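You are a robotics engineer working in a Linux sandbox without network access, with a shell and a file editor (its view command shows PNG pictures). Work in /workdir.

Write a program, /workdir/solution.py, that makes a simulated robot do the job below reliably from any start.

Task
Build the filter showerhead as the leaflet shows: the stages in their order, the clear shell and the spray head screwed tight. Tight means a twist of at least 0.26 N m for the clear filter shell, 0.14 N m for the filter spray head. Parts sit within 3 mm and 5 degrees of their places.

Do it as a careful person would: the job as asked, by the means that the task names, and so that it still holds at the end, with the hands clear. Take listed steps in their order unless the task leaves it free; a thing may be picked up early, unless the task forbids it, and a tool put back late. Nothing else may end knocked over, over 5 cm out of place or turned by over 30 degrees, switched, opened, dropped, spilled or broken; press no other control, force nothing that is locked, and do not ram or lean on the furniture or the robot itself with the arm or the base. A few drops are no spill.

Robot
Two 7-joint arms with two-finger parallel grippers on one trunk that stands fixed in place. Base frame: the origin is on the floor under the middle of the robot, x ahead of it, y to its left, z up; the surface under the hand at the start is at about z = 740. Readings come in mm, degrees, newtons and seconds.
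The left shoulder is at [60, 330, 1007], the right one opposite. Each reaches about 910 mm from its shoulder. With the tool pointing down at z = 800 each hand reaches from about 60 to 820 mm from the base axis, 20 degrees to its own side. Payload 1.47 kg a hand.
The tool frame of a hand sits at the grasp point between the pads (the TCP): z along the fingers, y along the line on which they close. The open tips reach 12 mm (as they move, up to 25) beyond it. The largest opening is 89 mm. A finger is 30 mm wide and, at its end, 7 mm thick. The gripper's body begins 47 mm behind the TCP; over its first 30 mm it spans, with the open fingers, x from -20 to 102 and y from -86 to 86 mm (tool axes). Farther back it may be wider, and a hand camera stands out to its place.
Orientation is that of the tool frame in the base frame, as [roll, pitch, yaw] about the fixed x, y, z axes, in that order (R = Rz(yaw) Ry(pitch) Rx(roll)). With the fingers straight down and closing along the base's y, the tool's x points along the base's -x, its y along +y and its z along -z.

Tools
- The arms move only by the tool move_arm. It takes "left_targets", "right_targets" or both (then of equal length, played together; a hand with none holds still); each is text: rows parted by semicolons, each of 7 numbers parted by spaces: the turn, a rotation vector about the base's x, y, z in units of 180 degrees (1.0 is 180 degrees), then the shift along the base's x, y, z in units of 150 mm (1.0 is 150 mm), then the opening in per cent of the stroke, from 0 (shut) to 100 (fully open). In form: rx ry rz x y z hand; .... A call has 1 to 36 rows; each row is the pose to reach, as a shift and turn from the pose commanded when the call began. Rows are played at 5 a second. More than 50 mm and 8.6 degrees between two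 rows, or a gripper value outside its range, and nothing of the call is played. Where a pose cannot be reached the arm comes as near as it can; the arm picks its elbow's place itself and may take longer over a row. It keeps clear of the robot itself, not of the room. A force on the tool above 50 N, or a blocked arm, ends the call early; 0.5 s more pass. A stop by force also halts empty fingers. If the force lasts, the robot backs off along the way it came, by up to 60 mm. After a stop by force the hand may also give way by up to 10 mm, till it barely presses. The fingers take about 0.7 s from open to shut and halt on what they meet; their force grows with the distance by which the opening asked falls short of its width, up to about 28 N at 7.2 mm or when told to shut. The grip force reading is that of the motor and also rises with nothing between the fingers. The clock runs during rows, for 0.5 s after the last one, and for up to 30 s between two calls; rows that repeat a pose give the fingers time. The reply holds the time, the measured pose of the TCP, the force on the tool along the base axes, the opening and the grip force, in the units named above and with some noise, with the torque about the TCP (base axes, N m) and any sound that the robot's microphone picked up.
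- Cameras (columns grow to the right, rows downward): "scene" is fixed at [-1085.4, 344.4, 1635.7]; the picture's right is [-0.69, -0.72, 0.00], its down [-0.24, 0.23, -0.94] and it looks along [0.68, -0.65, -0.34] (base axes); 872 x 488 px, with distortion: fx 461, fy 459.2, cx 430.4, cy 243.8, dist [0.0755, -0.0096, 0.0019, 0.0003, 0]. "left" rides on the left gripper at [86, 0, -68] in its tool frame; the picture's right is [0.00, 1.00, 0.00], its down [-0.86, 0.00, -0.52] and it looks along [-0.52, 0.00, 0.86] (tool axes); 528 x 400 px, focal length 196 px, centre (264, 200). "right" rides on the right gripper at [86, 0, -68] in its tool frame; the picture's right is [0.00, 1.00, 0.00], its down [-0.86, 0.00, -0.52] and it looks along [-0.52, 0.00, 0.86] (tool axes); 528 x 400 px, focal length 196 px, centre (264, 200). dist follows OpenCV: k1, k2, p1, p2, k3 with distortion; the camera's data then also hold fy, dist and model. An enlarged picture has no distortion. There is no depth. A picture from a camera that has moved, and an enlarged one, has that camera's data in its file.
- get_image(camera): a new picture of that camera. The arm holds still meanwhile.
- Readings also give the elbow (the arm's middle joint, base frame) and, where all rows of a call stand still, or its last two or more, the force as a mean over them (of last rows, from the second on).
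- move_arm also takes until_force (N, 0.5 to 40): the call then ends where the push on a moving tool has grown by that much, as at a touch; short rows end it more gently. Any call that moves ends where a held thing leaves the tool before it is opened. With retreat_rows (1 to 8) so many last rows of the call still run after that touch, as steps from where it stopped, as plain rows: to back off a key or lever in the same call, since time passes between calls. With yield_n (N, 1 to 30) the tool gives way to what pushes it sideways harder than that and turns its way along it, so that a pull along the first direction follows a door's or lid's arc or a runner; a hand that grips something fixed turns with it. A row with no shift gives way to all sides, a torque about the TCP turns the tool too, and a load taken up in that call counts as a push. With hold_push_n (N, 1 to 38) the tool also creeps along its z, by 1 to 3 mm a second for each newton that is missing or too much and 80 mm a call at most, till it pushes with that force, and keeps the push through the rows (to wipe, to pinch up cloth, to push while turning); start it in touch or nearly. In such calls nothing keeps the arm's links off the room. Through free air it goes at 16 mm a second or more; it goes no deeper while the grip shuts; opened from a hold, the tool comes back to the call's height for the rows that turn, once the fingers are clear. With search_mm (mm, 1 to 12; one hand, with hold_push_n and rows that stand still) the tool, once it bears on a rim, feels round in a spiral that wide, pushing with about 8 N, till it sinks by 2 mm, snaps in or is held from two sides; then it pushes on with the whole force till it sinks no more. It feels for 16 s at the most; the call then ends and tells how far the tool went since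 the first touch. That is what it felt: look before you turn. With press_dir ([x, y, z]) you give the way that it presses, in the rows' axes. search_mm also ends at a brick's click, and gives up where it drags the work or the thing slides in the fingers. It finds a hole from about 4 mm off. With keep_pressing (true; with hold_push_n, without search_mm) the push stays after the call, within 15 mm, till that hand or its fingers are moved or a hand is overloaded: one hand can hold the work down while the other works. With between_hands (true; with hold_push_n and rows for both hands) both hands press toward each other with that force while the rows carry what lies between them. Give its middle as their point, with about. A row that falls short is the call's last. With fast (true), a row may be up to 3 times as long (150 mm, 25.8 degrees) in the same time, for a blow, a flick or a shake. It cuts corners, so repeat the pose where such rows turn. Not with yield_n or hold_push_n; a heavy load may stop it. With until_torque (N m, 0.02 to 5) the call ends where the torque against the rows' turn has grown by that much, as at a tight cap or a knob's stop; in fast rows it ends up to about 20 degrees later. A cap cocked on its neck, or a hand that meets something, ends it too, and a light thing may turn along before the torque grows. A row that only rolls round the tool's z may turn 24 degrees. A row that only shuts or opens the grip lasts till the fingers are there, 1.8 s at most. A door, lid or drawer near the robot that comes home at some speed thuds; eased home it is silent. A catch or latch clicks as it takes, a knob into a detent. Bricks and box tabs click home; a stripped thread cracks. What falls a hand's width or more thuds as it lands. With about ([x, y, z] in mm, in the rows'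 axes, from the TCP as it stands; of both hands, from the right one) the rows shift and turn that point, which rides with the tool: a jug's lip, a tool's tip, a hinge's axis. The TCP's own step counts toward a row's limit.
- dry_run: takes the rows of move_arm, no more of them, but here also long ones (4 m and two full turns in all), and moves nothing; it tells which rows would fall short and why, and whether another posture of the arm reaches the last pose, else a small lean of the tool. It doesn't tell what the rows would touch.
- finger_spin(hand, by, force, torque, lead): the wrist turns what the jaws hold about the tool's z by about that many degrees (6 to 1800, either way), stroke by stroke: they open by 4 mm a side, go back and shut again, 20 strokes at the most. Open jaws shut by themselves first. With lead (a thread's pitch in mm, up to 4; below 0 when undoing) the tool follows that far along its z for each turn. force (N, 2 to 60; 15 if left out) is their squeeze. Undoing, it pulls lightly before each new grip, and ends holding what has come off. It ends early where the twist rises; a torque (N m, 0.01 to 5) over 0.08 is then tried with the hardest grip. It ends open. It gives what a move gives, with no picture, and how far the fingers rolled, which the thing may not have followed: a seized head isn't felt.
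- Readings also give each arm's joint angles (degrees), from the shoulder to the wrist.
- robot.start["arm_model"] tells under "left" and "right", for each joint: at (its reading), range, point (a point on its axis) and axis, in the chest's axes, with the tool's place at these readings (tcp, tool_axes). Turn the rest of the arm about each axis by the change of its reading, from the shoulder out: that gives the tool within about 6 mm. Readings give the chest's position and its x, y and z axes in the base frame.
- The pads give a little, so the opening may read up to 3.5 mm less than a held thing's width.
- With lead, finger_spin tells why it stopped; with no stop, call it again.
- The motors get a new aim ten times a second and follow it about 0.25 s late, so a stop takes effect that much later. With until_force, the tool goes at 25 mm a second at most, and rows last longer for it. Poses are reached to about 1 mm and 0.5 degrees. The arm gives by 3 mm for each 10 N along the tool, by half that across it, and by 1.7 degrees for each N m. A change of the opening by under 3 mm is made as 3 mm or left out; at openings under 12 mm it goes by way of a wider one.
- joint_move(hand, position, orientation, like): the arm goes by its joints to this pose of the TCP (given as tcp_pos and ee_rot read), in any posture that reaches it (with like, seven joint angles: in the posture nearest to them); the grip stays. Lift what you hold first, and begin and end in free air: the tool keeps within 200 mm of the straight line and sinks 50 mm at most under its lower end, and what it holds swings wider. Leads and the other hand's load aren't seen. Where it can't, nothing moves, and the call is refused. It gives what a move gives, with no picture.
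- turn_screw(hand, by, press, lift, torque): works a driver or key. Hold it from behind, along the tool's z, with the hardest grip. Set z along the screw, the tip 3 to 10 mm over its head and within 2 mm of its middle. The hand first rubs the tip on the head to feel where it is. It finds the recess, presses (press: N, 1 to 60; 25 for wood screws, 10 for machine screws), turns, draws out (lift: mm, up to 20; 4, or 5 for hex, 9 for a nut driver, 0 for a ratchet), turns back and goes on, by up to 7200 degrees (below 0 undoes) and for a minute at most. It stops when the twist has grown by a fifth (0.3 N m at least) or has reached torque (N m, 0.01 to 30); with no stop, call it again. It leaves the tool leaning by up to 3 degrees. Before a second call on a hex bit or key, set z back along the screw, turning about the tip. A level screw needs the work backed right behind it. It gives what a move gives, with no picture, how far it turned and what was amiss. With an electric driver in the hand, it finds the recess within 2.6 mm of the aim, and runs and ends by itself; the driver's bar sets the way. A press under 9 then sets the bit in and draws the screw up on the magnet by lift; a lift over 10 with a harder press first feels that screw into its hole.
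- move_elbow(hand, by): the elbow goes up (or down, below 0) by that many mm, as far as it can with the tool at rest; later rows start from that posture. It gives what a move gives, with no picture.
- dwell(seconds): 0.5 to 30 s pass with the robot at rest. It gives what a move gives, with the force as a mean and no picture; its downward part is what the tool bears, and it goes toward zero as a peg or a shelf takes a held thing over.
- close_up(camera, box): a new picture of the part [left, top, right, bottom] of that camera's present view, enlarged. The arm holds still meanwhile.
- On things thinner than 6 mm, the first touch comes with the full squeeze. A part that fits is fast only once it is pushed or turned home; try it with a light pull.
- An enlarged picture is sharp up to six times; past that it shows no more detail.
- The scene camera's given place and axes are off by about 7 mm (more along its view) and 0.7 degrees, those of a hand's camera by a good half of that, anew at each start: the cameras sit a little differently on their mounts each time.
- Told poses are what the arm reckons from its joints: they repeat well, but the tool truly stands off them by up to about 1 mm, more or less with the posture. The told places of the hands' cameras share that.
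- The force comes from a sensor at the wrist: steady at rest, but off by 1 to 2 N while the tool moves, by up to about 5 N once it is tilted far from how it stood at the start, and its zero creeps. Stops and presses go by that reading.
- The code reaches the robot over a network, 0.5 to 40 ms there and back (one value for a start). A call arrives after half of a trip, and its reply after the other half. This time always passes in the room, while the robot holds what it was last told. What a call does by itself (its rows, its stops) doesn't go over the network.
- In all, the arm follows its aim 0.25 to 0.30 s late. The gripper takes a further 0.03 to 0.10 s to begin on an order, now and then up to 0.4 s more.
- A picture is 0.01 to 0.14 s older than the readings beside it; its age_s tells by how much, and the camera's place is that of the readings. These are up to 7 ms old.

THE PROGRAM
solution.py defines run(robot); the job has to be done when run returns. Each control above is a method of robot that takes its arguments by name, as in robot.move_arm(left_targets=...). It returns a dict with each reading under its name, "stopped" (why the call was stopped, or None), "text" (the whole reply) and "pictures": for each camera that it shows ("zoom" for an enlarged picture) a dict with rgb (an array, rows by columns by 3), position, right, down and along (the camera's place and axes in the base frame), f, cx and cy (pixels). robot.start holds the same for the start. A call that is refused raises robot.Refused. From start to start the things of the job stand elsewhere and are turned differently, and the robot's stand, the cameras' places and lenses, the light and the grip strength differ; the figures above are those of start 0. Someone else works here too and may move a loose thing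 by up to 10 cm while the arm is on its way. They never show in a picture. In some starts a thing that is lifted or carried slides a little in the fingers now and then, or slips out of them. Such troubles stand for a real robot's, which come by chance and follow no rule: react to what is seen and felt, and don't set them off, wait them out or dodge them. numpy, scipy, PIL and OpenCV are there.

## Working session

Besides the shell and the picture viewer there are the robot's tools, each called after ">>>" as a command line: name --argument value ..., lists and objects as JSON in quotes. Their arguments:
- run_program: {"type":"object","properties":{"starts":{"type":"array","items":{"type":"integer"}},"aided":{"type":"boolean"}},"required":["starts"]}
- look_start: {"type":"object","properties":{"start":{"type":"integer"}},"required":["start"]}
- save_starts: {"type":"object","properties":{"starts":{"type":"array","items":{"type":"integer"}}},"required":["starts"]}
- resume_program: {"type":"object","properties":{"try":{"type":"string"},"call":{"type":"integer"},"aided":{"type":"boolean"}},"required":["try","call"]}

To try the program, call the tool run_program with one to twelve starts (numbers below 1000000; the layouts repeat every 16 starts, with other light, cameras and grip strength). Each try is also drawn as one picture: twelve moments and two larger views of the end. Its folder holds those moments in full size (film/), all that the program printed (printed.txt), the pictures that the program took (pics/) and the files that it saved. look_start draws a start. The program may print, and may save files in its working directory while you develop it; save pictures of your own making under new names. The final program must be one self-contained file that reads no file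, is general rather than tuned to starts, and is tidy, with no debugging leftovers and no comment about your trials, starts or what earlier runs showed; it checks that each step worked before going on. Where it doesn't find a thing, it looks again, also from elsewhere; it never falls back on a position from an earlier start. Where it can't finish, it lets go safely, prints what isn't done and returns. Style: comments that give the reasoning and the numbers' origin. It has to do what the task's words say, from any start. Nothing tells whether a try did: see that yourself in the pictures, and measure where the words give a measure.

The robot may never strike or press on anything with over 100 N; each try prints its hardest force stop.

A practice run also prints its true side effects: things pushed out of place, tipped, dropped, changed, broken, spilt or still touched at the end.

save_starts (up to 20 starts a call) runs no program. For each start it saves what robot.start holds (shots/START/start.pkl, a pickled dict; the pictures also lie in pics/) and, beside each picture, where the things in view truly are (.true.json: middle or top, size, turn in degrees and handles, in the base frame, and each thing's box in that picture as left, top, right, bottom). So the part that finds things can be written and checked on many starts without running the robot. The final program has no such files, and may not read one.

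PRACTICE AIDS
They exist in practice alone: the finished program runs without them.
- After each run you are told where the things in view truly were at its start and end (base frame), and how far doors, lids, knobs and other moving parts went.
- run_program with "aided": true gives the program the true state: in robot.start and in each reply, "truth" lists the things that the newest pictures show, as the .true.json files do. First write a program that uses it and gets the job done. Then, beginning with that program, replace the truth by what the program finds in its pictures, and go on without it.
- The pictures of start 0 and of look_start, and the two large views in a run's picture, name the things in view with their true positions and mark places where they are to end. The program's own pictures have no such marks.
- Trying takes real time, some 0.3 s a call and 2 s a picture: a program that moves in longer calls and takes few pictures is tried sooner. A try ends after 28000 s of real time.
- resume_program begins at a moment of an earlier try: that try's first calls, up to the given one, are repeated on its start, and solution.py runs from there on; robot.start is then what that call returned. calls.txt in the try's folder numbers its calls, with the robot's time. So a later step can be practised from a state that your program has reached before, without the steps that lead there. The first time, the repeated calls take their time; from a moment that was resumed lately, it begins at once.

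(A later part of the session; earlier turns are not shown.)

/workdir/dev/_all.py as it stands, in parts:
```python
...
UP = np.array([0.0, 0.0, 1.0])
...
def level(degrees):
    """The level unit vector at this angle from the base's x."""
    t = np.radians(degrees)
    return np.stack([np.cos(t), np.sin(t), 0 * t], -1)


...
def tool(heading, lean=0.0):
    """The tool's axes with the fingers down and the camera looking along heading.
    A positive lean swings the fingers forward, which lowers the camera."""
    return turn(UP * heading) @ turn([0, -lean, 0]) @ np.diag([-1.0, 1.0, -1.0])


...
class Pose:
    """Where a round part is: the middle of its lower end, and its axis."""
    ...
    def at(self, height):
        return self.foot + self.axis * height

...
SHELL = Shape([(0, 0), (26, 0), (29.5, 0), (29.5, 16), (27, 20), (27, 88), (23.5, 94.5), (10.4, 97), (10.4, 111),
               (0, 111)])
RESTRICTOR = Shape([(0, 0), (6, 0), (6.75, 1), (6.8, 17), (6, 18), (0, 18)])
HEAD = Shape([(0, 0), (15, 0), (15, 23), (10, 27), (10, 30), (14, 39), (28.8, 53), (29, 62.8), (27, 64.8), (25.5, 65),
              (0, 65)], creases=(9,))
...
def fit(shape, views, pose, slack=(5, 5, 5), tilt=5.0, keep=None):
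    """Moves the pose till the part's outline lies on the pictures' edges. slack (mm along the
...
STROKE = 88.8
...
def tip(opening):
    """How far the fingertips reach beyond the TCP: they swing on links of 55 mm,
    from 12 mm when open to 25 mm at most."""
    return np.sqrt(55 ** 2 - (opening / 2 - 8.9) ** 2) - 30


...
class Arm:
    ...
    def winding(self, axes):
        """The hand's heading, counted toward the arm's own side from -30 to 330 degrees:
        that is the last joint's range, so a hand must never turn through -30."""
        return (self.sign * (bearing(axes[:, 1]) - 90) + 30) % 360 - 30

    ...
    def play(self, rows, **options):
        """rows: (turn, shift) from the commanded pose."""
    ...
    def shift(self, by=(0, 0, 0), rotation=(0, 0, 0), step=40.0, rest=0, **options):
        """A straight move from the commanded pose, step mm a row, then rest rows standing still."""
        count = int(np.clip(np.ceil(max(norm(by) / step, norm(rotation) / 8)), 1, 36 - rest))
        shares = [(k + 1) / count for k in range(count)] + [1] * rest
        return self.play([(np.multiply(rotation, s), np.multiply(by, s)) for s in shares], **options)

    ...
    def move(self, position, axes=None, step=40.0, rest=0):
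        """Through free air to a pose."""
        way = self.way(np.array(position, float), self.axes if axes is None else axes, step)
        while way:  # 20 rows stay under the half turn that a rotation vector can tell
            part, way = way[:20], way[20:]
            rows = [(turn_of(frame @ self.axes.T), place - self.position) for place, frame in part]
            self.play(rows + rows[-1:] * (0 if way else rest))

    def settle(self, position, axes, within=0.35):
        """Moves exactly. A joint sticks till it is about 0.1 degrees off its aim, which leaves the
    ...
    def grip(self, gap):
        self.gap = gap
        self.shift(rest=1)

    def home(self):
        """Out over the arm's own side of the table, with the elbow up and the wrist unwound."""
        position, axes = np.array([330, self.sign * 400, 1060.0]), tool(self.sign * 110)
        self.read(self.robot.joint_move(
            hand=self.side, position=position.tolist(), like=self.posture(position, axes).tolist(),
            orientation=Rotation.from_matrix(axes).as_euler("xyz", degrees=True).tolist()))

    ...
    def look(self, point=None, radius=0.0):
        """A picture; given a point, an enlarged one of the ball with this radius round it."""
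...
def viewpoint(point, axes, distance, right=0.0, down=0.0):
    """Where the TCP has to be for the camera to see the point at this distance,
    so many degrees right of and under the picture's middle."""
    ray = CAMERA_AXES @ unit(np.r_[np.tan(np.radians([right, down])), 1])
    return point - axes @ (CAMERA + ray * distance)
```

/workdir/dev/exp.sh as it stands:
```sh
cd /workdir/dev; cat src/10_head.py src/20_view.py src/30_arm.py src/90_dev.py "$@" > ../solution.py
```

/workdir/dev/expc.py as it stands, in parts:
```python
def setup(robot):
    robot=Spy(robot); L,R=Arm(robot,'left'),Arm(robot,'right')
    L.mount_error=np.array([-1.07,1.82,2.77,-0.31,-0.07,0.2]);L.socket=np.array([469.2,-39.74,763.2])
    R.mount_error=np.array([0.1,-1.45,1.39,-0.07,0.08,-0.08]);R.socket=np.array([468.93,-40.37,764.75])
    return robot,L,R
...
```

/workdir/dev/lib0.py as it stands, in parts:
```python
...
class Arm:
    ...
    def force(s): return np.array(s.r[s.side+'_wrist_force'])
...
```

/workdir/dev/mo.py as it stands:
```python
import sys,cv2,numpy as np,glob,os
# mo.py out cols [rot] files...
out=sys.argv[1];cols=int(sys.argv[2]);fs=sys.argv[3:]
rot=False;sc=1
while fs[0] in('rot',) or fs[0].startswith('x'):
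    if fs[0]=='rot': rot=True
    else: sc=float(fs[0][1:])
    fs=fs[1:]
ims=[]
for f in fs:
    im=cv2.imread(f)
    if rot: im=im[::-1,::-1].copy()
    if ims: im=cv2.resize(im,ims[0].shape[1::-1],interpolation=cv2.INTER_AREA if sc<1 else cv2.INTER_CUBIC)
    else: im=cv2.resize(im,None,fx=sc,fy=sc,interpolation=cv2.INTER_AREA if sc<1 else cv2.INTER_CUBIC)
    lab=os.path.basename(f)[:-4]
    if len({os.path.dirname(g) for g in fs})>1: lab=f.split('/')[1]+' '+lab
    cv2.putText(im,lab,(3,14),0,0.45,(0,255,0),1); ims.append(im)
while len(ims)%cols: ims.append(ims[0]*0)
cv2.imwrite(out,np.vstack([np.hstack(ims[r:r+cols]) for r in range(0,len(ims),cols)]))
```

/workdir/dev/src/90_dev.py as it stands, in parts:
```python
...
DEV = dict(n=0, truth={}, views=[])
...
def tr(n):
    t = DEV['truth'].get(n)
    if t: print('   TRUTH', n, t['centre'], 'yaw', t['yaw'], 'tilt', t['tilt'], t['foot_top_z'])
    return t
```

>>> resume_program --try "runs/022_start6" --call 373 --aided true

```text
start 6: the program ran to its end; ended at 544 s after 17 calls; force stops 0; side effects: sf shell is still touched; picture: runs/024_start6/film.png
truly, at the start (base frame, mm): shower filter base middle [340.0, 6.0, 809.0], turned -81.0 degrees; filter housing seal middle [359.0, 84.0, 757.0], turned -90.0 degrees; steel filter screen middle [359.0, 175.0, 758.0], turned -90.0 degrees; cotton filter stage middle [578.0, -199.0, 755.0], turned -50.0 degrees; copper filter stage middle [507.0, 267.0, 747.0], turned 11.0 degrees; carbon filter stage middle [386.0, -134.0, 755.0], turned 153.0 degrees; mineral filter stage middle [477.0, 158.0, 755.0], turned 78.0 degrees; steel filter screen middle [359.0, -255.0, 758.0], turned -90.0 degrees; flow restrictor middle [438.0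, -137.0, 757.0], turned -26.0 degrees; clear filter shell middle [566.0, -114.0, 776.0], turned -123.0 degrees; filter spray head middle [586.0, 222.0, 780.0], turned -98.0 degrees; brown work board middle [444.0, -40.0, 752.0], turned -90.0 degrees; shower filter leaflet middle [749.0, -10.0, 873.0], turned -93.0 degrees
truly, at the end (base frame, mm): shower filter base middle [469.0, -40.0, 809.0], turned -93.0 degrees; filter housing seal middle [470.0, -40.0, 780.0], turned -93.0 degrees; steel filter screen middle [469.0, -40.0, 794.0], turned -73.0 degrees; cotton filter stage middle [469.0, -41.0, 803.0], turned -104.0 degrees; copper filter stage middle [469.0, -40.0, 817.0], turned 9.0 degrees; carbon filter stage middle [469.0, -41.0, 831.0], turned -117.0 degrees; mineral filter stage middle [469.0, -40.0, 845.0], turned 73.0 degrees; steel filter screen middle [469.0, -40.0, 854.0], turned -94.0 degrees; flow restrictor middle [438.0, -137.0, 757.0], turned -26.0 degrees; clear filter shell middle [469.0, -40.0, 837.0], turned 32.0 degrees; filter spray head middle [586.0, 222.0, 780.0], turned -98.0 degrees; brown work board middle [444.0, -40.0, 752.0], turned -90.0 degrees; shower filter leaflet middle [749.0, -10.0, 873.0], turned -93.0 degrees; purple work board middle [524.0, -50.0, 536.0], turned -90.0 degrees
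eft_wrist_force: [-0.6, 0.0, 0.4]
left_mean force: [-0.52, -0.13, 0.37]
left_wrist_torque: [-0.01, -0.1, 0.02]
left_opening: 80.4
left_gripper_force: 0.0
left_joint angles: [-12.7, -39.5, -1.3, 135.6, -0.8, 83.9, -83.8]
left_elbow: [-82.0, 298.9, 1267.0]
right_tcp_pos: [468.6, -39.6, 861.8]
right_ee_rot: [-179.7, 0.0, -83.8]
right_wrist_force: [0.0, 0.0, 0.8]
right_mean force: [0.04, -0.11, 0.78]
right_wrist_torque: [0.0, -0.01, 0.02]
right_opening: 68.4
right_gripper_force: 0.0
right_joint angles: [38.3, 13.2, -3.0, 119.0, 0.7, 47.6, 118.7]
right_elbow: [153.9, -259.1, 1280.0]
chest position: [0.1, 0.0, 1007.0]
chest axes: [[1.0, 0.0, 0.0], [0.0, 1.0, 0.0], [0.0, 0.0, 1.0]]
fingers rolled: 6.0
strokes: 2
stopped: the twist at the wrist rose to the torque asked for
   TRUTH shell [469.0, -40.0, 837.0] yaw 35.0 tilt 0 [782.0, 893.0]
   TRUTH base [469.0, -40.0, 809.0] yaw -90.0 tilt 0 [748.0, 870.0]
  #3 shift<grip r t528.2 p[468.7 -39.6 861.9] h264 F[ 0.2 -0.1  0.9] T[0.01 0.01 0.03] op54.0 g27.9
  #4  r t529.4 p[468.7 -39.6 861.9] h264 F[ 0.2 -0.4  0.8] T[0.04 0.   0.04] op54.0 g27.1
264.3 35.0 -91.0
  #5  r t530.5 p[468.8 -39.6 861.9] h265 F[0.5 0.1 0.6] T[0.01 0.02 0.05] op54.0 g27.8
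264.7 34.0 -91.0
  #6  r t531.7 p[468.8 -39.5 861.9] h265 F[0.1 0.1 0.7] T[0.03 0.01 0.05] op54.0 g27.3
265.2 34.0 -92.0
  #7  r t532.9 p[468.8 -39.5 861.9] h266 F[0.1 0.  0.8] T[0.04 0.02 0.04] op54.0 g27.7
265.7 33.0 -92.0
  #8  r t534.0 p[468.8 -39.4 861.9] h266 F[0.1 0.  0.8] T[0.05 0.01 0.04] op54.0 g27.8
266.2 33.0 -93.0
  #9  r t535.2 p[468.7 -39.4 861.9] h267 F[0.2 0.1 0.7] T[0.02 0.03 0.08] op54.0 g27.3
266.6 33.0 -93.0
  #10  r t536.4 p[468.7 -39.3 861.9] h267 F[0.4 0.  0.9] T[0.   0.03 0.24] op54.0 g28.0
266.7 32.0 -93.0
  #11  r t537.5 p[468.7 -39.2 861.9] h267 F[0.1 0.3 0.9] T[-0.02 -0.03  0.33] op54.0 g27.9
267.2 32.0 -93.0
  #12  r t538.7 p[468.7 -39.2 861.9] h268 F[0.  0.  0.7] T[ 0.   -0.01  0.31] op54.0 g28.1
267.7 32.0 -93.0
  #13  r t539.8 p[468.7 -39.2 861.9] h268 F[ 0.5 -0.1  0.7] T[0.03 0.04 0.31] op53.6 g27.3
268.2 32.0 -93.0
  #14  r t541.0 p[468.8 -39.4 861.9] h269 F[ 0.1 -0.2  0.9] T[ 0.04 -0.01  0.32] op53.6 g26.6
268.7 32.0 -93.0
  #15  r t542.2 p[468.8 -39.4 862. ] h269 F[0.2 0.1 0.5] T[0.   0.   0.29] op53.6 g26.6
269.2 32.0 -93.0
  #16  r t543.3 p[468.9 -39.3 862. ] h270 F[ 0.6 -0.1  0.9] T[0.01 0.07 0.29] op53.6 g27.1
269.8 32.0 -93.0
  #17  r t544.5 p[468.8 -39.3 862. ] h270 F[ 0.6 -0.1  0.9] T[0.02 0.05 0.44] op53.6 g26.7
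270.1 32.0 -93.0
```

```bash
cd /workdir && tail -1 runs/023_start6/calls.txt
cat > dev/exp9.py <<'E'
def run(robot):
    robot,L,R=setup(robot); a=R
    a.grip(70); a.shift(UP*100)
    P=Pose([438,-137,748]); Rt=tool(-40); a.gap=30
    a.move(P.at(210),Rt); a.move(P.at(80),Rt,rest=2); P=fit(RESTRICTOR,[a.look(P.at(9),20)],P,(3,3,1),1); print(P)
    g=np.array([0,0,tip(13.6)+11])
    a.settle(P.at(15)-Rt@g,Rt); a.shift(-UP*15,step=5,until_force=5); a.grip(0); a.shift(UP*180)
    Rt=tool(-90); S=Pose(a.socket+UP*18)
    a.move(S.at(125)+level(-90)*20-Rt@g,Rt,rest=2)
    Q=Pose(a.position+a.axes@g); Q2=fit(RESTRICTOR,[a.look(Q.at(9),20)],Q,(2,2,1),2); print(Q,Q2); tr('restrictor')
    S2=fit(SHELL,[a.look(S.at(100),45)],S,(1,1,1),1); print(S,S2)
    g=(Q2.foot-a.position)@a.axes
    a.move(S2.at(125)-Rt@g,Rt); a.settle(S2.at(113)-Rt@g,Rt)
    for k in range(8):
        a.shift(-UP*2,rest=2); tr('restrictor')
        if a.force[2]>8: break
    a.look(S.at(111),25); a.grip(25); tr('restrictor'); a.shift(UP*30,rest=2); a.look(S.at(111),25); tr('restrictor')
E
bash dev/exp.sh expc.py exp9.py
```

```text
386 529.2 s move_arm
```

>>> resume_program --try "runs/023_start6" --call 386 --aided true

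```text
start 6: the program ran to its end; ended at 565 s after 30 calls; force stops 0; side effects: none; picture: runs/025_start6/film.png
truly, at the start (base frame, mm): shower filter base middle [340.0, 6.0, 809.0], turned -81.0 degrees; filter housing seal middle [359.0, 84.0, 757.0], turned -90.0 degrees; steel filter screen middle [359.0, 175.0, 758.0], turned -90.0 degrees; cotton filter stage middle [578.0, -199.0, 755.0], turned -50.0 degrees; copper filter stage middle [507.0, 267.0, 747.0], turned 11.0 degrees; carbon filter stage middle [386.0, -134.0, 755.0], turned 153.0 degrees; mineral filter stage middle [477.0, 158.0, 755.0], turned 78.0 degrees; steel filter screen middle [359.0, -255.0, 758.0], turned -90.0 degrees; flow restrictor middle [438.0, -137.0, 757.0], turned -26.0 degrees; clear filter shell middle [566.0, -114.0, 776.0], turned -123.0 degrees; filter spray head middle [586.0, 222.0, 780.0], turned -98.0 degrees; brown work board middle [444.0, -40.0, 752.0], turned -90.0 degrees; shower filter leaflet middle [749.0, -10.0, 873.0], turned -93.0 degrees
truly, at the end (base frame, mm): shower filter base middle [469.0, -40.0, 809.0], turned -93.0 degrees; filter housing seal middle [470.0, -40.0, 780.0], turned -92.0 degrees; cotton filter stage middle [469.0, -41.0, 803.0], turned -104.0 degrees; copper filter stage middle [469.0, -40.0, 817.0], turned 10.0 degrees; carbon filter stage middle [469.0, -41.0, 831.0], turned -116.0 degrees; mineral filter stage middle [469.0, -40.0, 845.0], turned 74.0 degrees; steel filter screen middle [469.0, -40.0, 854.0], turned -93.0 degrees; flow restrictor middle [469.0, -40.0, 895.0], turned -76.0 degrees; clear filter shell middle [469.0, -40.0, 837.0], turned 34.0 degrees; brown work board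 middle [444.0, -40.0, 752.0], turned -90.0 degrees; shower filter leaflet middle [749.0, -10.0, 873.0], turned -93.0 degrees; purple work board middle [524.0, -50.0, 536.0], turned -90.0 degrees
2 0.1 0.8] T[-0.01  0.01  0.03] op13.2 g28.1
  #12 move r t548.7 p[469.6 -60.2 943.9] h90 F[ 0.1 -0.4  0.6] T[0.07 0.   0.03] op13.2 g27.8
[469.85 -60.2  907.94] axis [0. 0. 1.] fit 0.00 [469.86 -59.78 907.89] axis [ 0.02 -0.02  1.  ] fit 0.95
   TRUTH restrictor [470.0, -59.0, 917.0] yaw -76.0 tilt 0 [908.0, 926.0]
[468.93 -40.37 782.75] axis [0. 0. 1.] fit 0.00 [469.12 -40.28 782.85] axis [-0.  0.  1.] fit 0.85
  #15 move r t549.7 p[469.4 -40.6 944.2] h90 F[ 0.3 -0.1  1. ] T[0.03 0.01 0.03] op13.2 g27.3
  #16 move<settle r t550.6 p[467.9 -40.9 931.7] h90 F[0.1 0.  0.9] T[0.01 0.   0.04] op13.2 g28.3
  #17 settle r t552.0 p[468.5 -40.7 931.2] h90 F[ 0.2 -0.3  0.9] T[0.06 0.03 0.03] op13.2 g28.1
  #18 settle r t553.4 p[468.7 -40.8 931.2] h90 F[ 0.  -0.3  0.7] T[ 0.04 -0.01  0.03] op13.2 g27.6
  #19 shift r t554.5 p[468.8 -40.8 929.2] h90 F[0.2 0.1 1.1] T[-0.01  0.02  0.04] op13.2 g28.1
   TRUTH restrictor [469.0, -40.0, 902.0] yaw -76.0 tilt 1 [893.0, 911.0]
  #20 shift r t555.7 p[468.7 -40.7 927.6] h90 F[0.4 0.  0.9] T[0.01 0.06 0.03] op13.2 g28.0
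   TRUTH restrictor [469.0, -40.0, 900.0] yaw -76.0 tilt 1 [891.0, 909.0]
  #21 shift r t556.9 p[468.7 -40.5 925.6] h90 F[-0.1 -0.3  0.7] T[ 0.06 -0.02  0.03] op13.2 g27.9
   TRUTH restrictor [469.0, -40.0, 898.0] yaw -76.0 tilt 1 [889.0, 907.0]
  #22 shift r t558.0 p[468.7 -40.8 923.8] h90 F[ 0.4 -0.3  0.7] T[0.05 0.05 0.03] op13.2 g27.6
   TRUTH restrictor [469.0, -40.0, 896.0] yaw -76.0 tilt 1 [887.0, 905.0]
  #23 shift r t559.2 p[468.7 -40.8 922.2] h90 F[ 0.6 -0.1  2.2] T[0.03 0.05 0.03] op13.2 g27.9
   TRUTH restrictor [469.0, -40.0, 895.0] yaw -76.0 tilt 0 [886.0, 904.0]
  #24 shift r t560.4 p[468.9 -40.6 922.2] h90 F[ 0.  -0.5  4.9] T[0.02 0.1  0.04] op13.2 g28.0
   TRUTH restrictor [469.0, -40.0, 895.0] yaw -76.0 tilt 0 [886.0, 904.0]
  #25 shift r t561.5 p[469.3 -40.  922.1] h90 F[-0.8 -1.2  7.9] T[0.   0.15 0.04] op13.2 g27.8
   TRUTH restrictor [470.0, -39.0, 895.0] yaw -76.0 tilt 0 [886.0, 904.0]
  #26 shift r t562.7 p[469.5 -39.8 922.1] h90 F[-0.9 -1.3 10.8] T[-0.02  0.17  0.04] op13.2 g28.0
   TRUTH restrictor [470.0, -39.0, 895.0] yaw -76.0 tilt 0 [886.0, 904.0]
  #28 shift<grip r t564.3 p[469.3 -39.9 922.1] h90 F[ 0.3 -0.3  0.7] T[0.05 0.03 0.03] op25.2 g0.0
   TRUTH restrictor [469.0, -40.0, 895.0] yaw -76.0 tilt 0 [886.0, 904.0]
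  #29 shift r t565.4 p[468.4 -40.7 945.6] h90 F[ 0.3 -0.2  0.7] T[0.05 0.03 0.03] op25.2 g0.1
   TRUTH restrictor [469.0, -40.0, 895.0] yaw -76.0 tilt 0 [886.0, 904.0]
```

```bash
cd /workdir && head -22 runs/025_start6/printed.txt | cut -c1-170; tail -1 runs/025_start6/calls.txt; python3 dev/mo.py dev/a.png 3 $(ls runs/025_start6/pics/*.png | tail -5)
```

```text
  #1 __init__<setup l t530.2 p[ 330.1  400.1 1060.4] h110 F[-0.7 -0.1  0.4] T[ 0.01 -0.11  0.01] op80.4 g0.0
  #1 __init__<setup r t530.2 p[468.6 -39.4 861.6] h261 F[0.6 0.3 0.7] T[0.03 0.04 0.48] op54.5 g28.2
  #2 shift<grip r t531.3 p[468.9 -39.9 861.5] h262 F[ 0.2 -0.4  1. ] T[0.07 0.01 0.03] op70.4 g0.0
  #3 shift r t532.5 p[468.4 -40.5 961. ] h262 F[0.2 0.  0.4] T[0.   0.02 0.03] op70.4 g0.2
  #4 move r t537.1 p[ 447.1 -109.1  959.4] h103 F[-0.1 -0.1  0.8] T[ 0.01 -0.03  0.03] op30.4 g0.1
  #5 move r t539.2 p[ 437.4 -136.9  957.9] h40 F[ 0.  -0.2  0.8] T[0.05 0.   0.03] op30.4 g0.2
  #6 move r t541.0 p[ 438.6 -137.   828. ] h40 F[ 0.1 -0.1  0.7] T[0.02 0.   0.04] op30.4 g0.1
[ 438.05 -137.25  748.63] axis [ 0. -0.  1.] fit 0.95
  #8 move<settle r t542.2 p[ 437.9 -137.1  799.3] h40 F[ 0.4 -0.2  1.1] T[0.03 0.05 0.03] op30.4 g0.0
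  #9 shift r t543.4 p[ 438.4 -137.3  784.1] h40 F[0.2 0.  0.7] T[0.01 0.02 0.04] op30.4 g0.0
  #10 shift<grip r t544.8 p[ 438.2 -137.3  784.2] h40 F[0.2 0.1 0.6] T[-0.01  0.02  0.03] op13.2 g27.8
  #11 shift r t546.3 p[ 437.3 -137.2  964.5] h40 F[0.2 0.1 0.8] T[-0.01  0.01  0.03] op13.2 g28.1
  #12 move r t548.7 p[469.6 -60.2 943.9] h90 F[ 0.1 -0.4  0.6] T[0.07 0.   0.03] op13.2 g27.8
[469.85 -60.2  907.94] axis [0. 0. 1.] fit 0.00 [469.86 -59.78 907.89] axis [ 0.02 -0.02  1.  ] fit 0.95
   TRUTH restrictor [470.0, -59.0, 917.0] yaw -76.0 tilt 0 [908.0, 926.0]
[468.93 -40.37 782.75] axis [0. 0. 1.] fit 0.00 [469.12 -40.28 782.85] axis [-0.  0.  1.] fit 0.85
  #15 move r t549.7 p[469.4 -40.6 944.2] h90 F[ 0.3 -0.1  1. ] T[0.03 0.01 0.03] op13.2 g27.3
  #16 move<settle r t550.6 p[467.9 -40.9 931.7] h90 F[0.1 0.  0.9] T[0.01 0.   0.04] op13.2 g28.3
  #17 settle r t552.0 p[468.5 -40.7 931.2] h90 F[ 0.2 -0.3  0.9] T[0.06 0.03 0.03] op13.2 g28.1
  #18 settle r t553.4 p[468.7 -40.8 931.2] h90 F[ 0.  -0.3  0.7] T[ 0.04 -0.01  0.03] op13.2 g27.6
  #19 shift r t554.5 p[468.8 -40.8 929.2] h90 F[0.2 0.1 1.1] T[-0.01  0.02  0.04] op13.2 g28.1
   TRUTH restrictor [469.0, -40.0, 902.0] yaw -76.0 tilt 1 [893.0, 911.0]
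416 565.4 s close_up
```

View /workdir/dev/a.png

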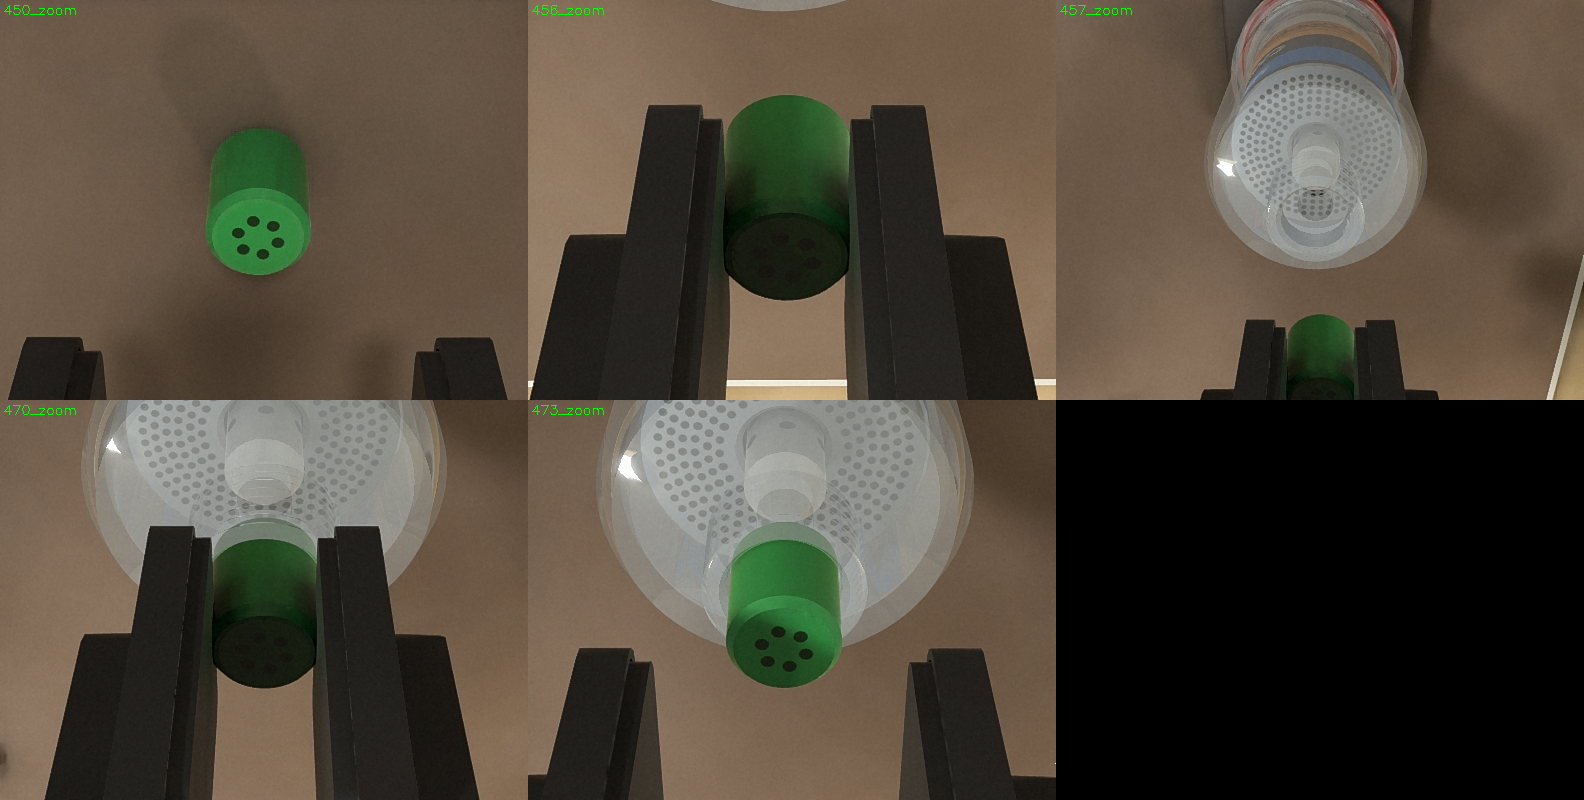

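```bash
cd /workdir
cat > dev/exp9.py <<'E'
def run(robot):
    robot,L,R=setup(robot); R.shift(UP*40); R.home(); a=L
    P=Pose([586,222,748]); Rt=tool(40); a.gap=76
    a.move(P.at(220),Rt); a.move(P.at(125),Rt,rest=2); P=fit(HEAD,[a.look(P.at(45),45)],P,(3,3,1),1); print(P); tr('head')
    g=np.array([0,0,64.])
    a.settle(P.at(30)-Rt@g,Rt); a.shift(-UP*30,step=5,until_force=5); a.grip(0); a.shift(UP*190)
    Rt=tool(290); S=Pose(a.socket+UP*18)
    a.move(S.at(140)+level(290)*35-Rt@g,Rt,rest=2)
    Q=Pose(a.position+a.axes@g); Q2=fit(HEAD,[a.look(Q.at(55),40)],Q,(2,2,1),2); print(Q,Q2); tr('head')
    S2=fit(RESTRICTOR,[a.look(S.at(113),25)],Pose(S.at(104)),(1,1,1),1,keep=lambda p,v:p[:,2]>894); print(S,S2)
    g=(Q2.foot-a.position)@a.axes
    a.move(S2.at(30)-Rt@g,Rt); a.settle(S2.at(21)-Rt@g,Rt); a.shift(-UP*22,step=2,until_force=5); tr('head')
    R2=tool(-270,45); R.gap=STROKE; R.move(viewpoint(S.at(125),R2,240),R2,rest=2); R.look(S.at(135),50)
    for stroke in range(8):
        if stroke: a.settle(np.r_[S2.foot[:2],a.position[2]],Rt,0.6); a.grip(0)
        print(a.joints); t0=a.torque[2]
        for k in range(7):
            s=a.play([(-UP*4*j,-UP*1.8*4*j/360) for j in range(1,11)],until_torque=0.08)
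            if s or abs(a.force[2])>15: break
        else:
            a.grip(70); tr('head'); continue
        break
    tr('head'); R.look(S.at(135),50)
    for k in range(12):
        a.play([(-UP*1,-UP*0)]*3); print(a.winding(a.axes).round(1),DEV['truth']['head']['yaw'],DEV['truth']['shell']['yaw'],DEV['truth']['base']['yaw'])
        if a.torque[2]>0.24: break
E
bash dev/exp.sh expc.py exp9.py; ls runs/00[2-5]_start1/pics/*zoom.png | head -50
```

```text
runs/003_start1/pics/004_zoom.png
runs/003_start1/pics/005_zoom.png
runs/004_start1/pics/004_zoom.png
runs/004_start1/pics/005_zoom.png
runs/004_start1/pics/006_zoom.png
runs/004_start1/pics/007_zoom.png
runs/004_start1/pics/008_zoom.png
runs/004_start1/pics/009_zoom.png
runs/004_start1/pics/010_zoom.png
runs/004_start1/pics/017_zoom.png
runs/004_start1/pics/023_zoom.png
runs/004_start1/pics/029_zoom.png
runs/004_start1/pics/034_zoom.png
runs/004_start1/pics/040_zoom.png
runs/004_start1/pics/046_zoom.png
runs/004_start1/pics/052_zoom.png
runs/004_start1/pics/060_zoom.png
runs/004_start1/pics/066_zoom.png
runs/004_start1/pics/072_zoom.png
runs/004_start1/pics/077_zoom.png
runs/004_start1/pics/083_zoom.png
runs/005_start1/pics/005_zoom.png
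runs/005_start1/pics/007_zoom.png
runs/005_start1/pics/010_zoom.png
runs/005_start1/pics/013_zoom.png
runs/005_start1/pics/017_zoom.png
runs/005_start1/pics/020_zoom.png
runs/005_start1/pics/023_zoom.png
runs/005_start1/pics/026_zoom.png
runs/005_start1/pics/031_zoom.png
runs/005_start1/pics/032_zoom.png
runs/005_start1/pics/040_zoom.png
runs/005_start1/pics/044_zoom.png
runs/005_start1/pics/045_zoom.png
runs/005_start1/pics/049_zoom.png
runs/005_start1/pics/063_zoom.png
runs/005_start1/pics/068_zoom.png
runs/005_start1/pics/069_zoom.png
runs/005_start1/pics/072_zoom.png
runs/005_start1/pics/088_zoom.png
runs/005_start1/pics/093_zoom.png
runs/005_start1/pics/094_zoom.png
runs/005_start1/pics/097_zoom.png
runs/005_start1/pics/113_zoom.png
runs/005_start1/pics/118_zoom.png
runs/005_start1/pics/122_zoom.png
```

>>> resume_program --try "runs/025_start6" --call 416 --aided true

```text
start 6: the program ran to its end; ended at 781 s after 97 calls; force stops 0; side effects: sf head is still touched; picture: runs/026_start6/film.png
truly, at the start (base frame, mm): shower filter base middle [340.0, 6.0, 809.0], turned -81.0 degrees; filter housing seal middle [359.0, 84.0, 757.0], turned -90.0 degrees; steel filter screen middle [359.0, 175.0, 758.0], turned -90.0 degrees; cotton filter stage middle [578.0, -199.0, 755.0], turned -50.0 degrees; copper filter stage middle [507.0, 267.0, 747.0], turned 11.0 degrees; carbon filter stage middle [386.0, -134.0, 755.0], turned 153.0 degrees; mineral filter stage middle [477.0, 158.0, 755.0], turned 78.0 degrees; steel filter screen middle [359.0, -255.0, 758.0], turned -90.0 degrees; flow restrictor middle [438.0, -137.0, 757.0], turned -26.0 degrees; clear filter shell middle [566.0, -114.0, 776.0], turned -123.0 degrees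; filter spray head middle [586.0, 222.0, 780.0], turned -98.0 degrees; brown work board middle [444.0, -40.0, 752.0], turned -90.0 degrees; shower filter leaflet middle [749.0, -10.0, 873.0], turned -93.0 degrees
truly, at the end (base frame, mm): shower filter base middle [469.0, -40.0, 809.0], turned -93.0 degrees; filter housing seal middle [470.0, -40.0, 780.0], turned -93.0 degrees; steel filter screen middle [469.0, -40.0, 794.0], turned -73.0 degrees; cotton filter stage middle [469.0, -41.0, 803.0], turned -104.0 degrees; copper filter stage middle [469.0, -40.0, 817.0], turned 9.0 degrees; carbon filter stage middle [470.0, -41.0, 831.0], turned -117.0 degrees; mineral filter stage middle [470.0, -40.0, 845.0], turned 73.0 degrees; steel filter screen middle [469.0, -40.0, 854.0], turned -93.0 degrees; clear filter shell middle [469.0, -40.0, 837.0], turned 32.0 degrees; filter spray head middle [469.0, -40.0, 916.0], turned 163.0 degrees; brown work board middle [444.0, -40.0, 752.0], turned -90.0 degrees; shower filter leaflet middle [749.0, -10.0, 873.0], turned -93.0 degrees; purple work board middle [524.0, -50.0, 536.0], turned -90.0 degrees
  0.01] op57.6 g27.8
  #77  l t748.5 p[468.9 -40.  949.7] h90 F[0.1 0.1 0.4] T[ 0.01 -0.04  0.04] op57.6 g27.8
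  #78  l t751.1 p[469.  -39.9 949.5] h50 F[-0.1 -0.1  0.5] T[-0.01 -0.04  0.03] op57.6 g27.5
  #79  l t753.6 p[469.3 -40.  949.4] h10 F[-0.2 -0.1  0.4] T[-0.01 -0.04  0.02] op57.6 g27.7
  #80 shift<grip l t754.8 p[469.3 -40.  949.4] h10 F[-0.3  0.   0.3] T[ 0.   -0.05  0.  ] op70.4 g0.1
   TRUTH head [469.0, -40.0, 917.0] yaw -167.0 tilt 0 [884.0, 949.0]
  #81 move<settle l t759.4 p[469.3 -40.4 948.9] h165 F[-0.4  0.   0.3] T[-0.01 -0.07  0.  ] op70.4 g0.1
  #82 move<settle l t763.3 p[469.5 -40.3 949.6] h290 F[-0.4 -0.1  0.3] T[ 0.01 -0.05  0.  ] op70.4 g0.1
  #83 shift<grip l t765.1 p[469.5 -40.3 949.9] h290 F[-0.5  0.1  0.4] T[-0.02 -0.07  0.01] op57.2 g27.5
[ 43.3  16.5  -1.3  98.8   0.3  64.7 152. ]
  #84  l t767.0 p[469.4 -40.4 949.8] h272 F[-0.4  0.3  0.3] T[-0.07 -0.09 -0.02] op57.2 g27.7 stopped in row 6 (left hand): the torque grew by the amount asked; the commanded pose is now the measured one
   TRUTH head [469.0, -40.0, 917.0] yaw 175.0 tilt 0 [884.0, 949.0]
  #86  l t768.2 p[469.3 -40.3 949.8] h271 F[-0.7  0.3  0.5] T[-0.06 -0.06  0.02] op57.2 g27.9
270.7 174.0 33.0 -93.0
  #87  l t769.4 p[469.3 -40.3 949.8] h270 F[-0.7  0.   0.4] T[-0.04 -0.07  0.1 ] op57.2 g28.0
269.8 173.0 33.0 -93.0
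  #88  l t770.5 p[469.3 -40.3 949.8] h269 F[-0.8  0.1  0.3] T[-0.04 -0.09  0.11] op57.2 g28.3
269.0 172.0 33.0 -93.0
  #89  l t771.7 p[469.3 -40.3 949.8] h268 F[-0.7  0.   0.3] T[-0.03 -0.07  0.13] op57.2 g27.6
267.9 171.0 33.0 -93.0
  #90  l t772.9 p[469.3 -40.3 949.8] h267 F[-0.6 -0.1  0.5] T[ 0.   -0.08  0.11] op57.2 g28.1
267.1 170.0 33.0 -93.0
  #91  l t774.0 p[469.2 -40.3 949.8] h266 F[-0.6  0.   0.5] T[-0.02 -0.09  0.14] op57.2 g28.0
265.8 169.0 33.0 -93.0
  #92  l t775.2 p[469.2 -40.3 949.8] h265 F[-0.7 -0.1  0.5] T[ 0.   -0.1   0.13] op57.2 g27.8
265.0 168.0 33.0 -93.0
  #93  l t776.3 p[469.2 -40.3 949.7] h264 F[-0.5 -0.1  0.4] T[-0.01 -0.06  0.17] op57.2 g27.7
263.9 167.0 33.0 -93.0
  #94  l t777.5 p[469.2 -40.3 949.7] h263 F[-0.4 -0.1  0.5] T[-0.01 -0.04  0.15] op57.2 g27.4
263.1 166.0 33.0 -93.0
  #95  l t778.7 p[469.2 -40.3 949.7] h262 F[-0.4 -0.1  0.3] T[ 0.01 -0.05  0.18] op57.2 g27.8
262.0 165.0 33.0 -93.0
  #96  l t779.8 p[469.2 -40.3 949.7] h261 F[-0.4 -0.1  0.3] T[-0.01 -0.05  0.19] op57.2 g28.3
261.0 164.0 32.0 -93.0
  #97  l t781.0 p[469.2 -40.3 949.7] h260 F[-0.5  0.   0.4] T[-0.03 -0.05  0.19] op57.2 g27.6
260.1 163.0 32.0 -93.0
```

```bash
cd /workdir && head -52 runs/026_start6/printed.txt | cut -c1-150; tail -1 runs/026_start6/calls.txt; python3 dev/mo.py dev/a.png 3 $(ls runs/026_start6/pics/*.png | tail -5) $(ls runs/002_start1/pics/*zoom.png | head -4)
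```

```text
  #1 __init__<setup l t566.5 p[ 329.8  400.3 1060.2] h110 F[-0.5  0.   0.5] T[-0.01 -0.08 -0.01] op80.4 g0.0
  #1 __init__<setup r t566.5 p[468.4 -40.8 945.2] h90 F[ 0.1 -0.2  0.6] T[0.05 0.   0.03] op25.2 g0.1
  #2 shift r t567.2 p[468.8 -40.8 985.4] h90 F[0.1 0.2 1. ] T[-0.02  0.01  0.03] op25.2 g0.0
  #3 home r t569.2 p[ 329.9 -400.1 1060. ] h110 F[ 0.4 -0.1  0.9] T[0.03 0.05 0.03] op25.2 g0.1
  #4 move l t572.4 p[585.7 222.5 969. ] h40 F[-0.7 -0.1  0.7] T[ 0.   -0.11  0.02] op76.5 g0.0
  #5 move l t574.8 p[586.2 221.  872.1] h40 F[-0.3 -0.2  0.9] T[ 0.02 -0.04  0.  ] op76.5 g0.0
[586.46 222.07 748.32] axis [-0.01 -0.01  1.  ] fit 0.68
   TRUTH head [586.0, 222.0, 780.0] yaw -98.0 tilt 0 [748.0, 813.0]
  #7 move<settle l t576.0 p[586.9 221.9 841.9] h40 F[-0.5 -0.4  0.5] T[ 0.05 -0.07  0.02] op76.5 g0.1
  #8 settle l t577.4 p[586.1 222.3 842. ] h40 F[-0.5 -0.2  0.5] T[ 0.03 -0.06 -0.01] op76.5 g0.0
  #9 settle l t578.8 p[586.4 222.3 842.3] h40 F[-0.4  0.1  0.6] T[-0.01 -0.05  0.01] op76.5 g0.0
  #10 settle l t580.1 p[586.9 221.5 842.3] h40 F[-0.7  0.1  0.5] T[-0.02 -0.1   0.02] op76.5 g0.0
  #11 settle l t581.5 p[585.7 221.6 843.1] h40 F[-0.5 -0.1  0.6] T[ 0.01 -0.07  0.02] op76.5 g0.1
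  #12 settle l t582.9 p[586.1 221.6 842.6] h40 F[-0.5  0.   0.5] T[-0.01 -0.06  0.  ] op76.5 g0.0
  #13 shift l t584.6 p[586.7 222.2 812.1] h40 F[-0.1 -0.5  0.4] T[ 0.06 -0.02  0.01] op76.5 g0.1
  #14 shift<grip l t586.0 p[586.5 222.3 811.9] h40 F[-0.2 -0.2  0.3] T[ 0.01 -0.04  0.01] op57.6 g27.7
  #15 shift l t587.5 p[ 585.4  222.  1001.3] h40 F[-0.4 -0.7 -0.5] T[ 0.09 -0.08  0.01] op57.6 g27.7
  #16 move l t592.1 p[521.3  38.5 992.3] h196 F[-0.3  0.1 -0.7] T[-0.03 -0.04  0.01] op57.6 g27.6
  #17 move l t595.5 p[482.  -73.4 984.5] h290 F[-0.4  0.  -0.3] T[-0.01 -0.06  0.  ] op57.6 g27.2
[482.03 -73.15 920.5 ] axis [0. 0. 1.] fit 0.00 [482.3  -73.22 920.94] axis [-0.01  0.01  1.  ] fit 0.79
   TRUTH head [482.0, -73.0, 953.0] yaw 152.0 tilt 0 [921.0, 986.0]
[469.2  -39.74 781.2 ] axis [0. 0. 1.] fit 0.00 [469.46 -40.19 885.7 ] axis [0. 0. 1.] fit 0.96
  #20 move l t596.4 p[468.1 -39.6 979.4] h290 F[-0.7  0.  -0.5] T[-0.01 -0.1   0.  ] op57.6 g27.7
  #21 move<settle l t597.4 p[469.6 -40.7 970.9] h290 F[-0.4 -0.1 -0.4] T[ 0.   -0.06  0.01] op57.6 g27.7
  #22 settle l t598.7 p[469.3 -40.  970.5] h290 F[-0.5 -0.2 -0.4] T[ 0.01 -0.08  0.02] op57.6 g27.4
  #23 shift l t601.4 p[469.4 -40.2 954.8] h290 F[-0.4 -0.5  0.6] T[-0.04 -0.08  0.02] op57.6 g27.9 stopped in row 11 (left hand): the force on the too
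   TRUTH head [482.0, -73.0, 953.0] yaw 152.0 tilt 0 [921.0, 986.0]
  #24 move r t606.0 p[ 438.  -218.6  996.5] h233 F[0.1 0.1 0.7] T[-0.05 -0.04  0.04] op88.8 g0.0
  #25 move r t608.1 p[ 469.1 -164.2  978.5] h270 F[ 0.  -0.2  0.8] T[-0.04 -0.01  0.03] op88.8 g0.1
[ 43.3  16.4  -1.4  98.1   0.5  65.7 152. ]
  #27  l t610.7 p[469.2 -40.2 954.6] h250 F[-0.5 -0.2  0.6] T[ 0.01 -0.05  0.03] op57.6 g28.1
  #28  l t613.3 p[469.2 -39.9 954.4] h210 F[-0.5 -0.2  0.5] T[-0.01 -0.04  0.04] op57.6 g27.5
  #29  l t615.9 p[469.1 -40.  954.4] h170 F[-0.7  0.   0.3] T[-0.01 -0.11  0.02] op57.6 g27.9
  #30  l t618.4 p[469.2 -40.  954.2] h130 F[-0.7 -0.1  0.6] T[ 0.02 -0.08  0.04] op57.6 g28.1
  #31  l t621.0 p[469.3 -40.  954. ] h90 F[-0.5 -0.1  0.5] T[ 0.03 -0.05  0.01] op57.6 g27.7
  #32  l t623.9 p[469.4 -39.8 953.6] h50 F[-0.2  0.   0.6] T[ 0.01 -0.05  0.03] op57.6 g27.7
  #33  l t626.5 p[469.6 -39.9 953.4] h10 F[-0.4 -0.4  0.3] T[ 0.04 -0.05  0.01] op57.6 g27.9
  #34 shift<grip l t627.7 p[469.5 -39.9 953.4] h10 F[-0.5 -0.3  0.6] T[ 0.04 -0.07  0.  ] op70.4 g0.1
   TRUTH head [469.0, -40.0, 922.0] yaw -128.0 tilt 0 [890.0, 955.0]
  #35 move<settle l t632.2 p[469.6 -40.  953.2] h166 F[-0.5 -0.4  0.8] T[ 0.04 -0.08  0.01] op70.4 g0.1
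  #36 move<settle l t636.2 p[469.4 -40.6 953.6] h290 F[-0.3 -0.2  0.4] T[ 0.01 -0.04  0.  ] op70.4 g0.1
  #37 shift<grip l t637.9 p[469.5 -40.6 953.7] h290 F[-0.1 -0.1  0.4] T[ 0.   -0.03  0.01] op56.8 g28.2
[ 42.2  16.2  -0.2  98.6   0.4  65.  151.9]
  #38  l t641.3 p[469.1 -40.6 953.5] h250 F[-0.5  0.   0.5] T[-0.01 -0.05  0.01] op56.8 g27.7
  #39  l t644.2 p[469.1 -40.3 953.3] h210 F[-0.7 -0.1  0.5] T[ 0.03 -0.07  0.02] op56.8 g27.7
  #40  l t646.8 p[469.  -40.1 953. ] h170 F[-1.2  0.8  0.6] T[0.17 0.04 0.02] op56.8 g28.2
  #41  l t649.4 p[469.2 -40.5 952.8] h130 F[-0.5  0.4  0.5] T[ 0.01 -0.04  0.02] op56.8 g27.5
  #42  l t651.9 p[469.4 -40.4 952.7] h90 F[-0.3  0.3  0.2] T[ 0.02 -0.07  0.02] op56.8 g28.1
  #43  l t654.5 p[469.4 -40.  952.5] h50 F[-0.5  0.3  0.5] T[-0.03 -0.06  0.02] op56.8 g27.8
  #44  l t657.1 p[469.5 -39.9 952.3] h10 F[ 0.  -0.1  0.3] T[ 0.01 -0.05  0.02] op56.8 g27.8
  #45 shift<grip l t658.2 p[469.5 -39.9 952.3] h10 F[-0.4  0.   0.3] T[-0.01 -0.07  0.01] op69.6 g0.1
   TRUTH head [469.0, -40.0, 921.0] yaw -47.0 tilt 0 [888.0, 953.0]
513 781.0 s move_armls: cannot access 'runs/002_start1/pics/*zoom.png': No such file or directory
```

View /workdir/dev/a.png

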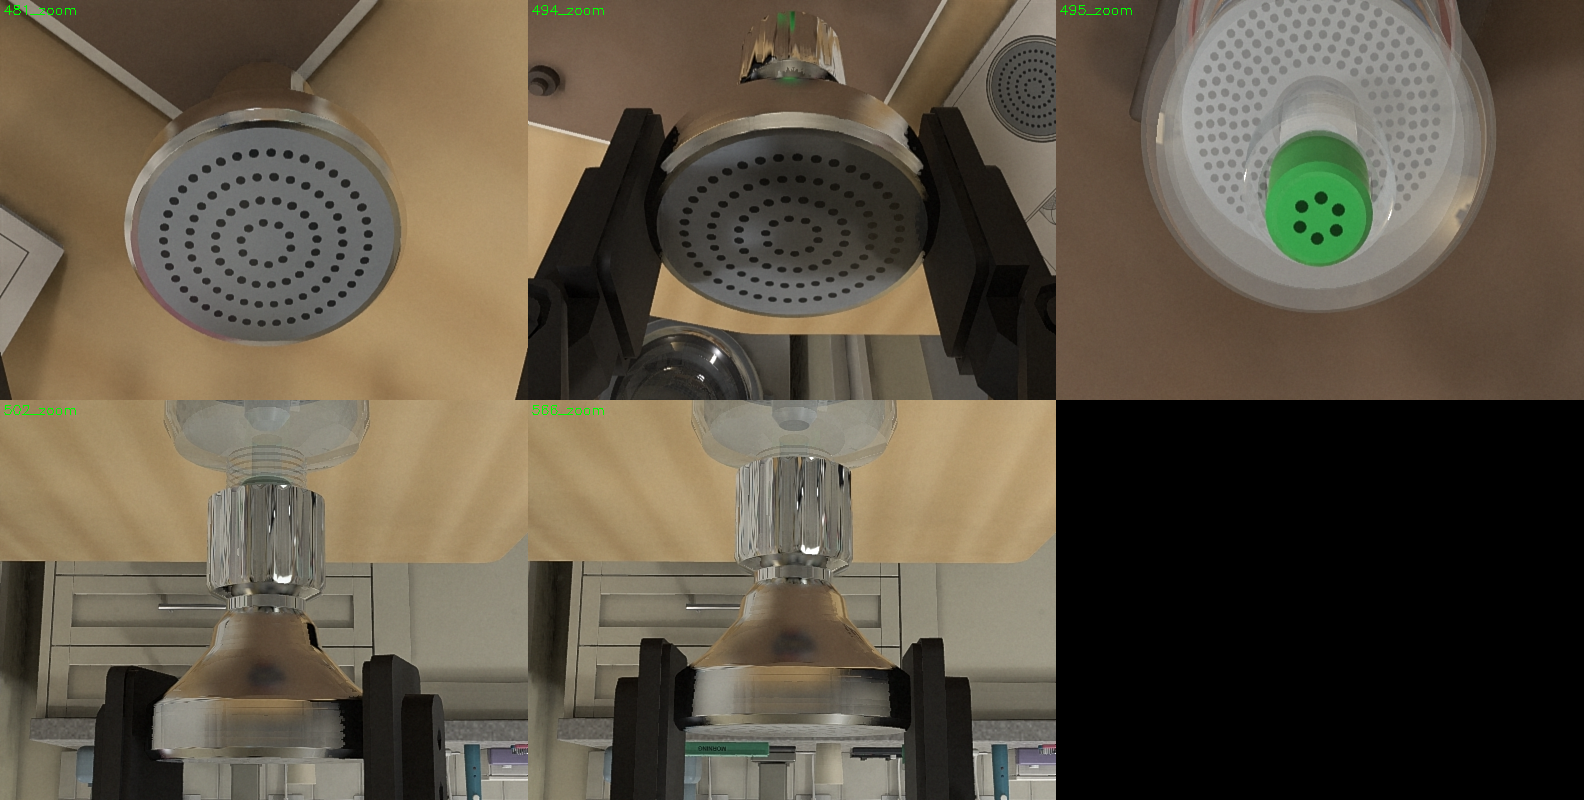

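```bash
cd /workdir
cat > dev/exp10.py <<'E'
def run(robot):
    robot,L,R=setup(robot); a=R if R.gap==0 else L
    globals()['trace']=lambda a:0
    T=DEV['truth']
    for d,n in ((1.5,24),(-1.5,16)):
      for k in range(n):
        a.play([(-UP*d,-UP*0)]*3); print(a.winding(a.axes).round(1),T['head']['yaw'] if a is L else '',T['shell']['yaw'],T['base']['yaw'],T['board']['yaw'],'T',a.torque[2],'F',a.force[2],a.opening,a.reply.get('heard') or '')
E
bash dev/exp.sh expc.py exp10.py
```

```text
(no output)
```

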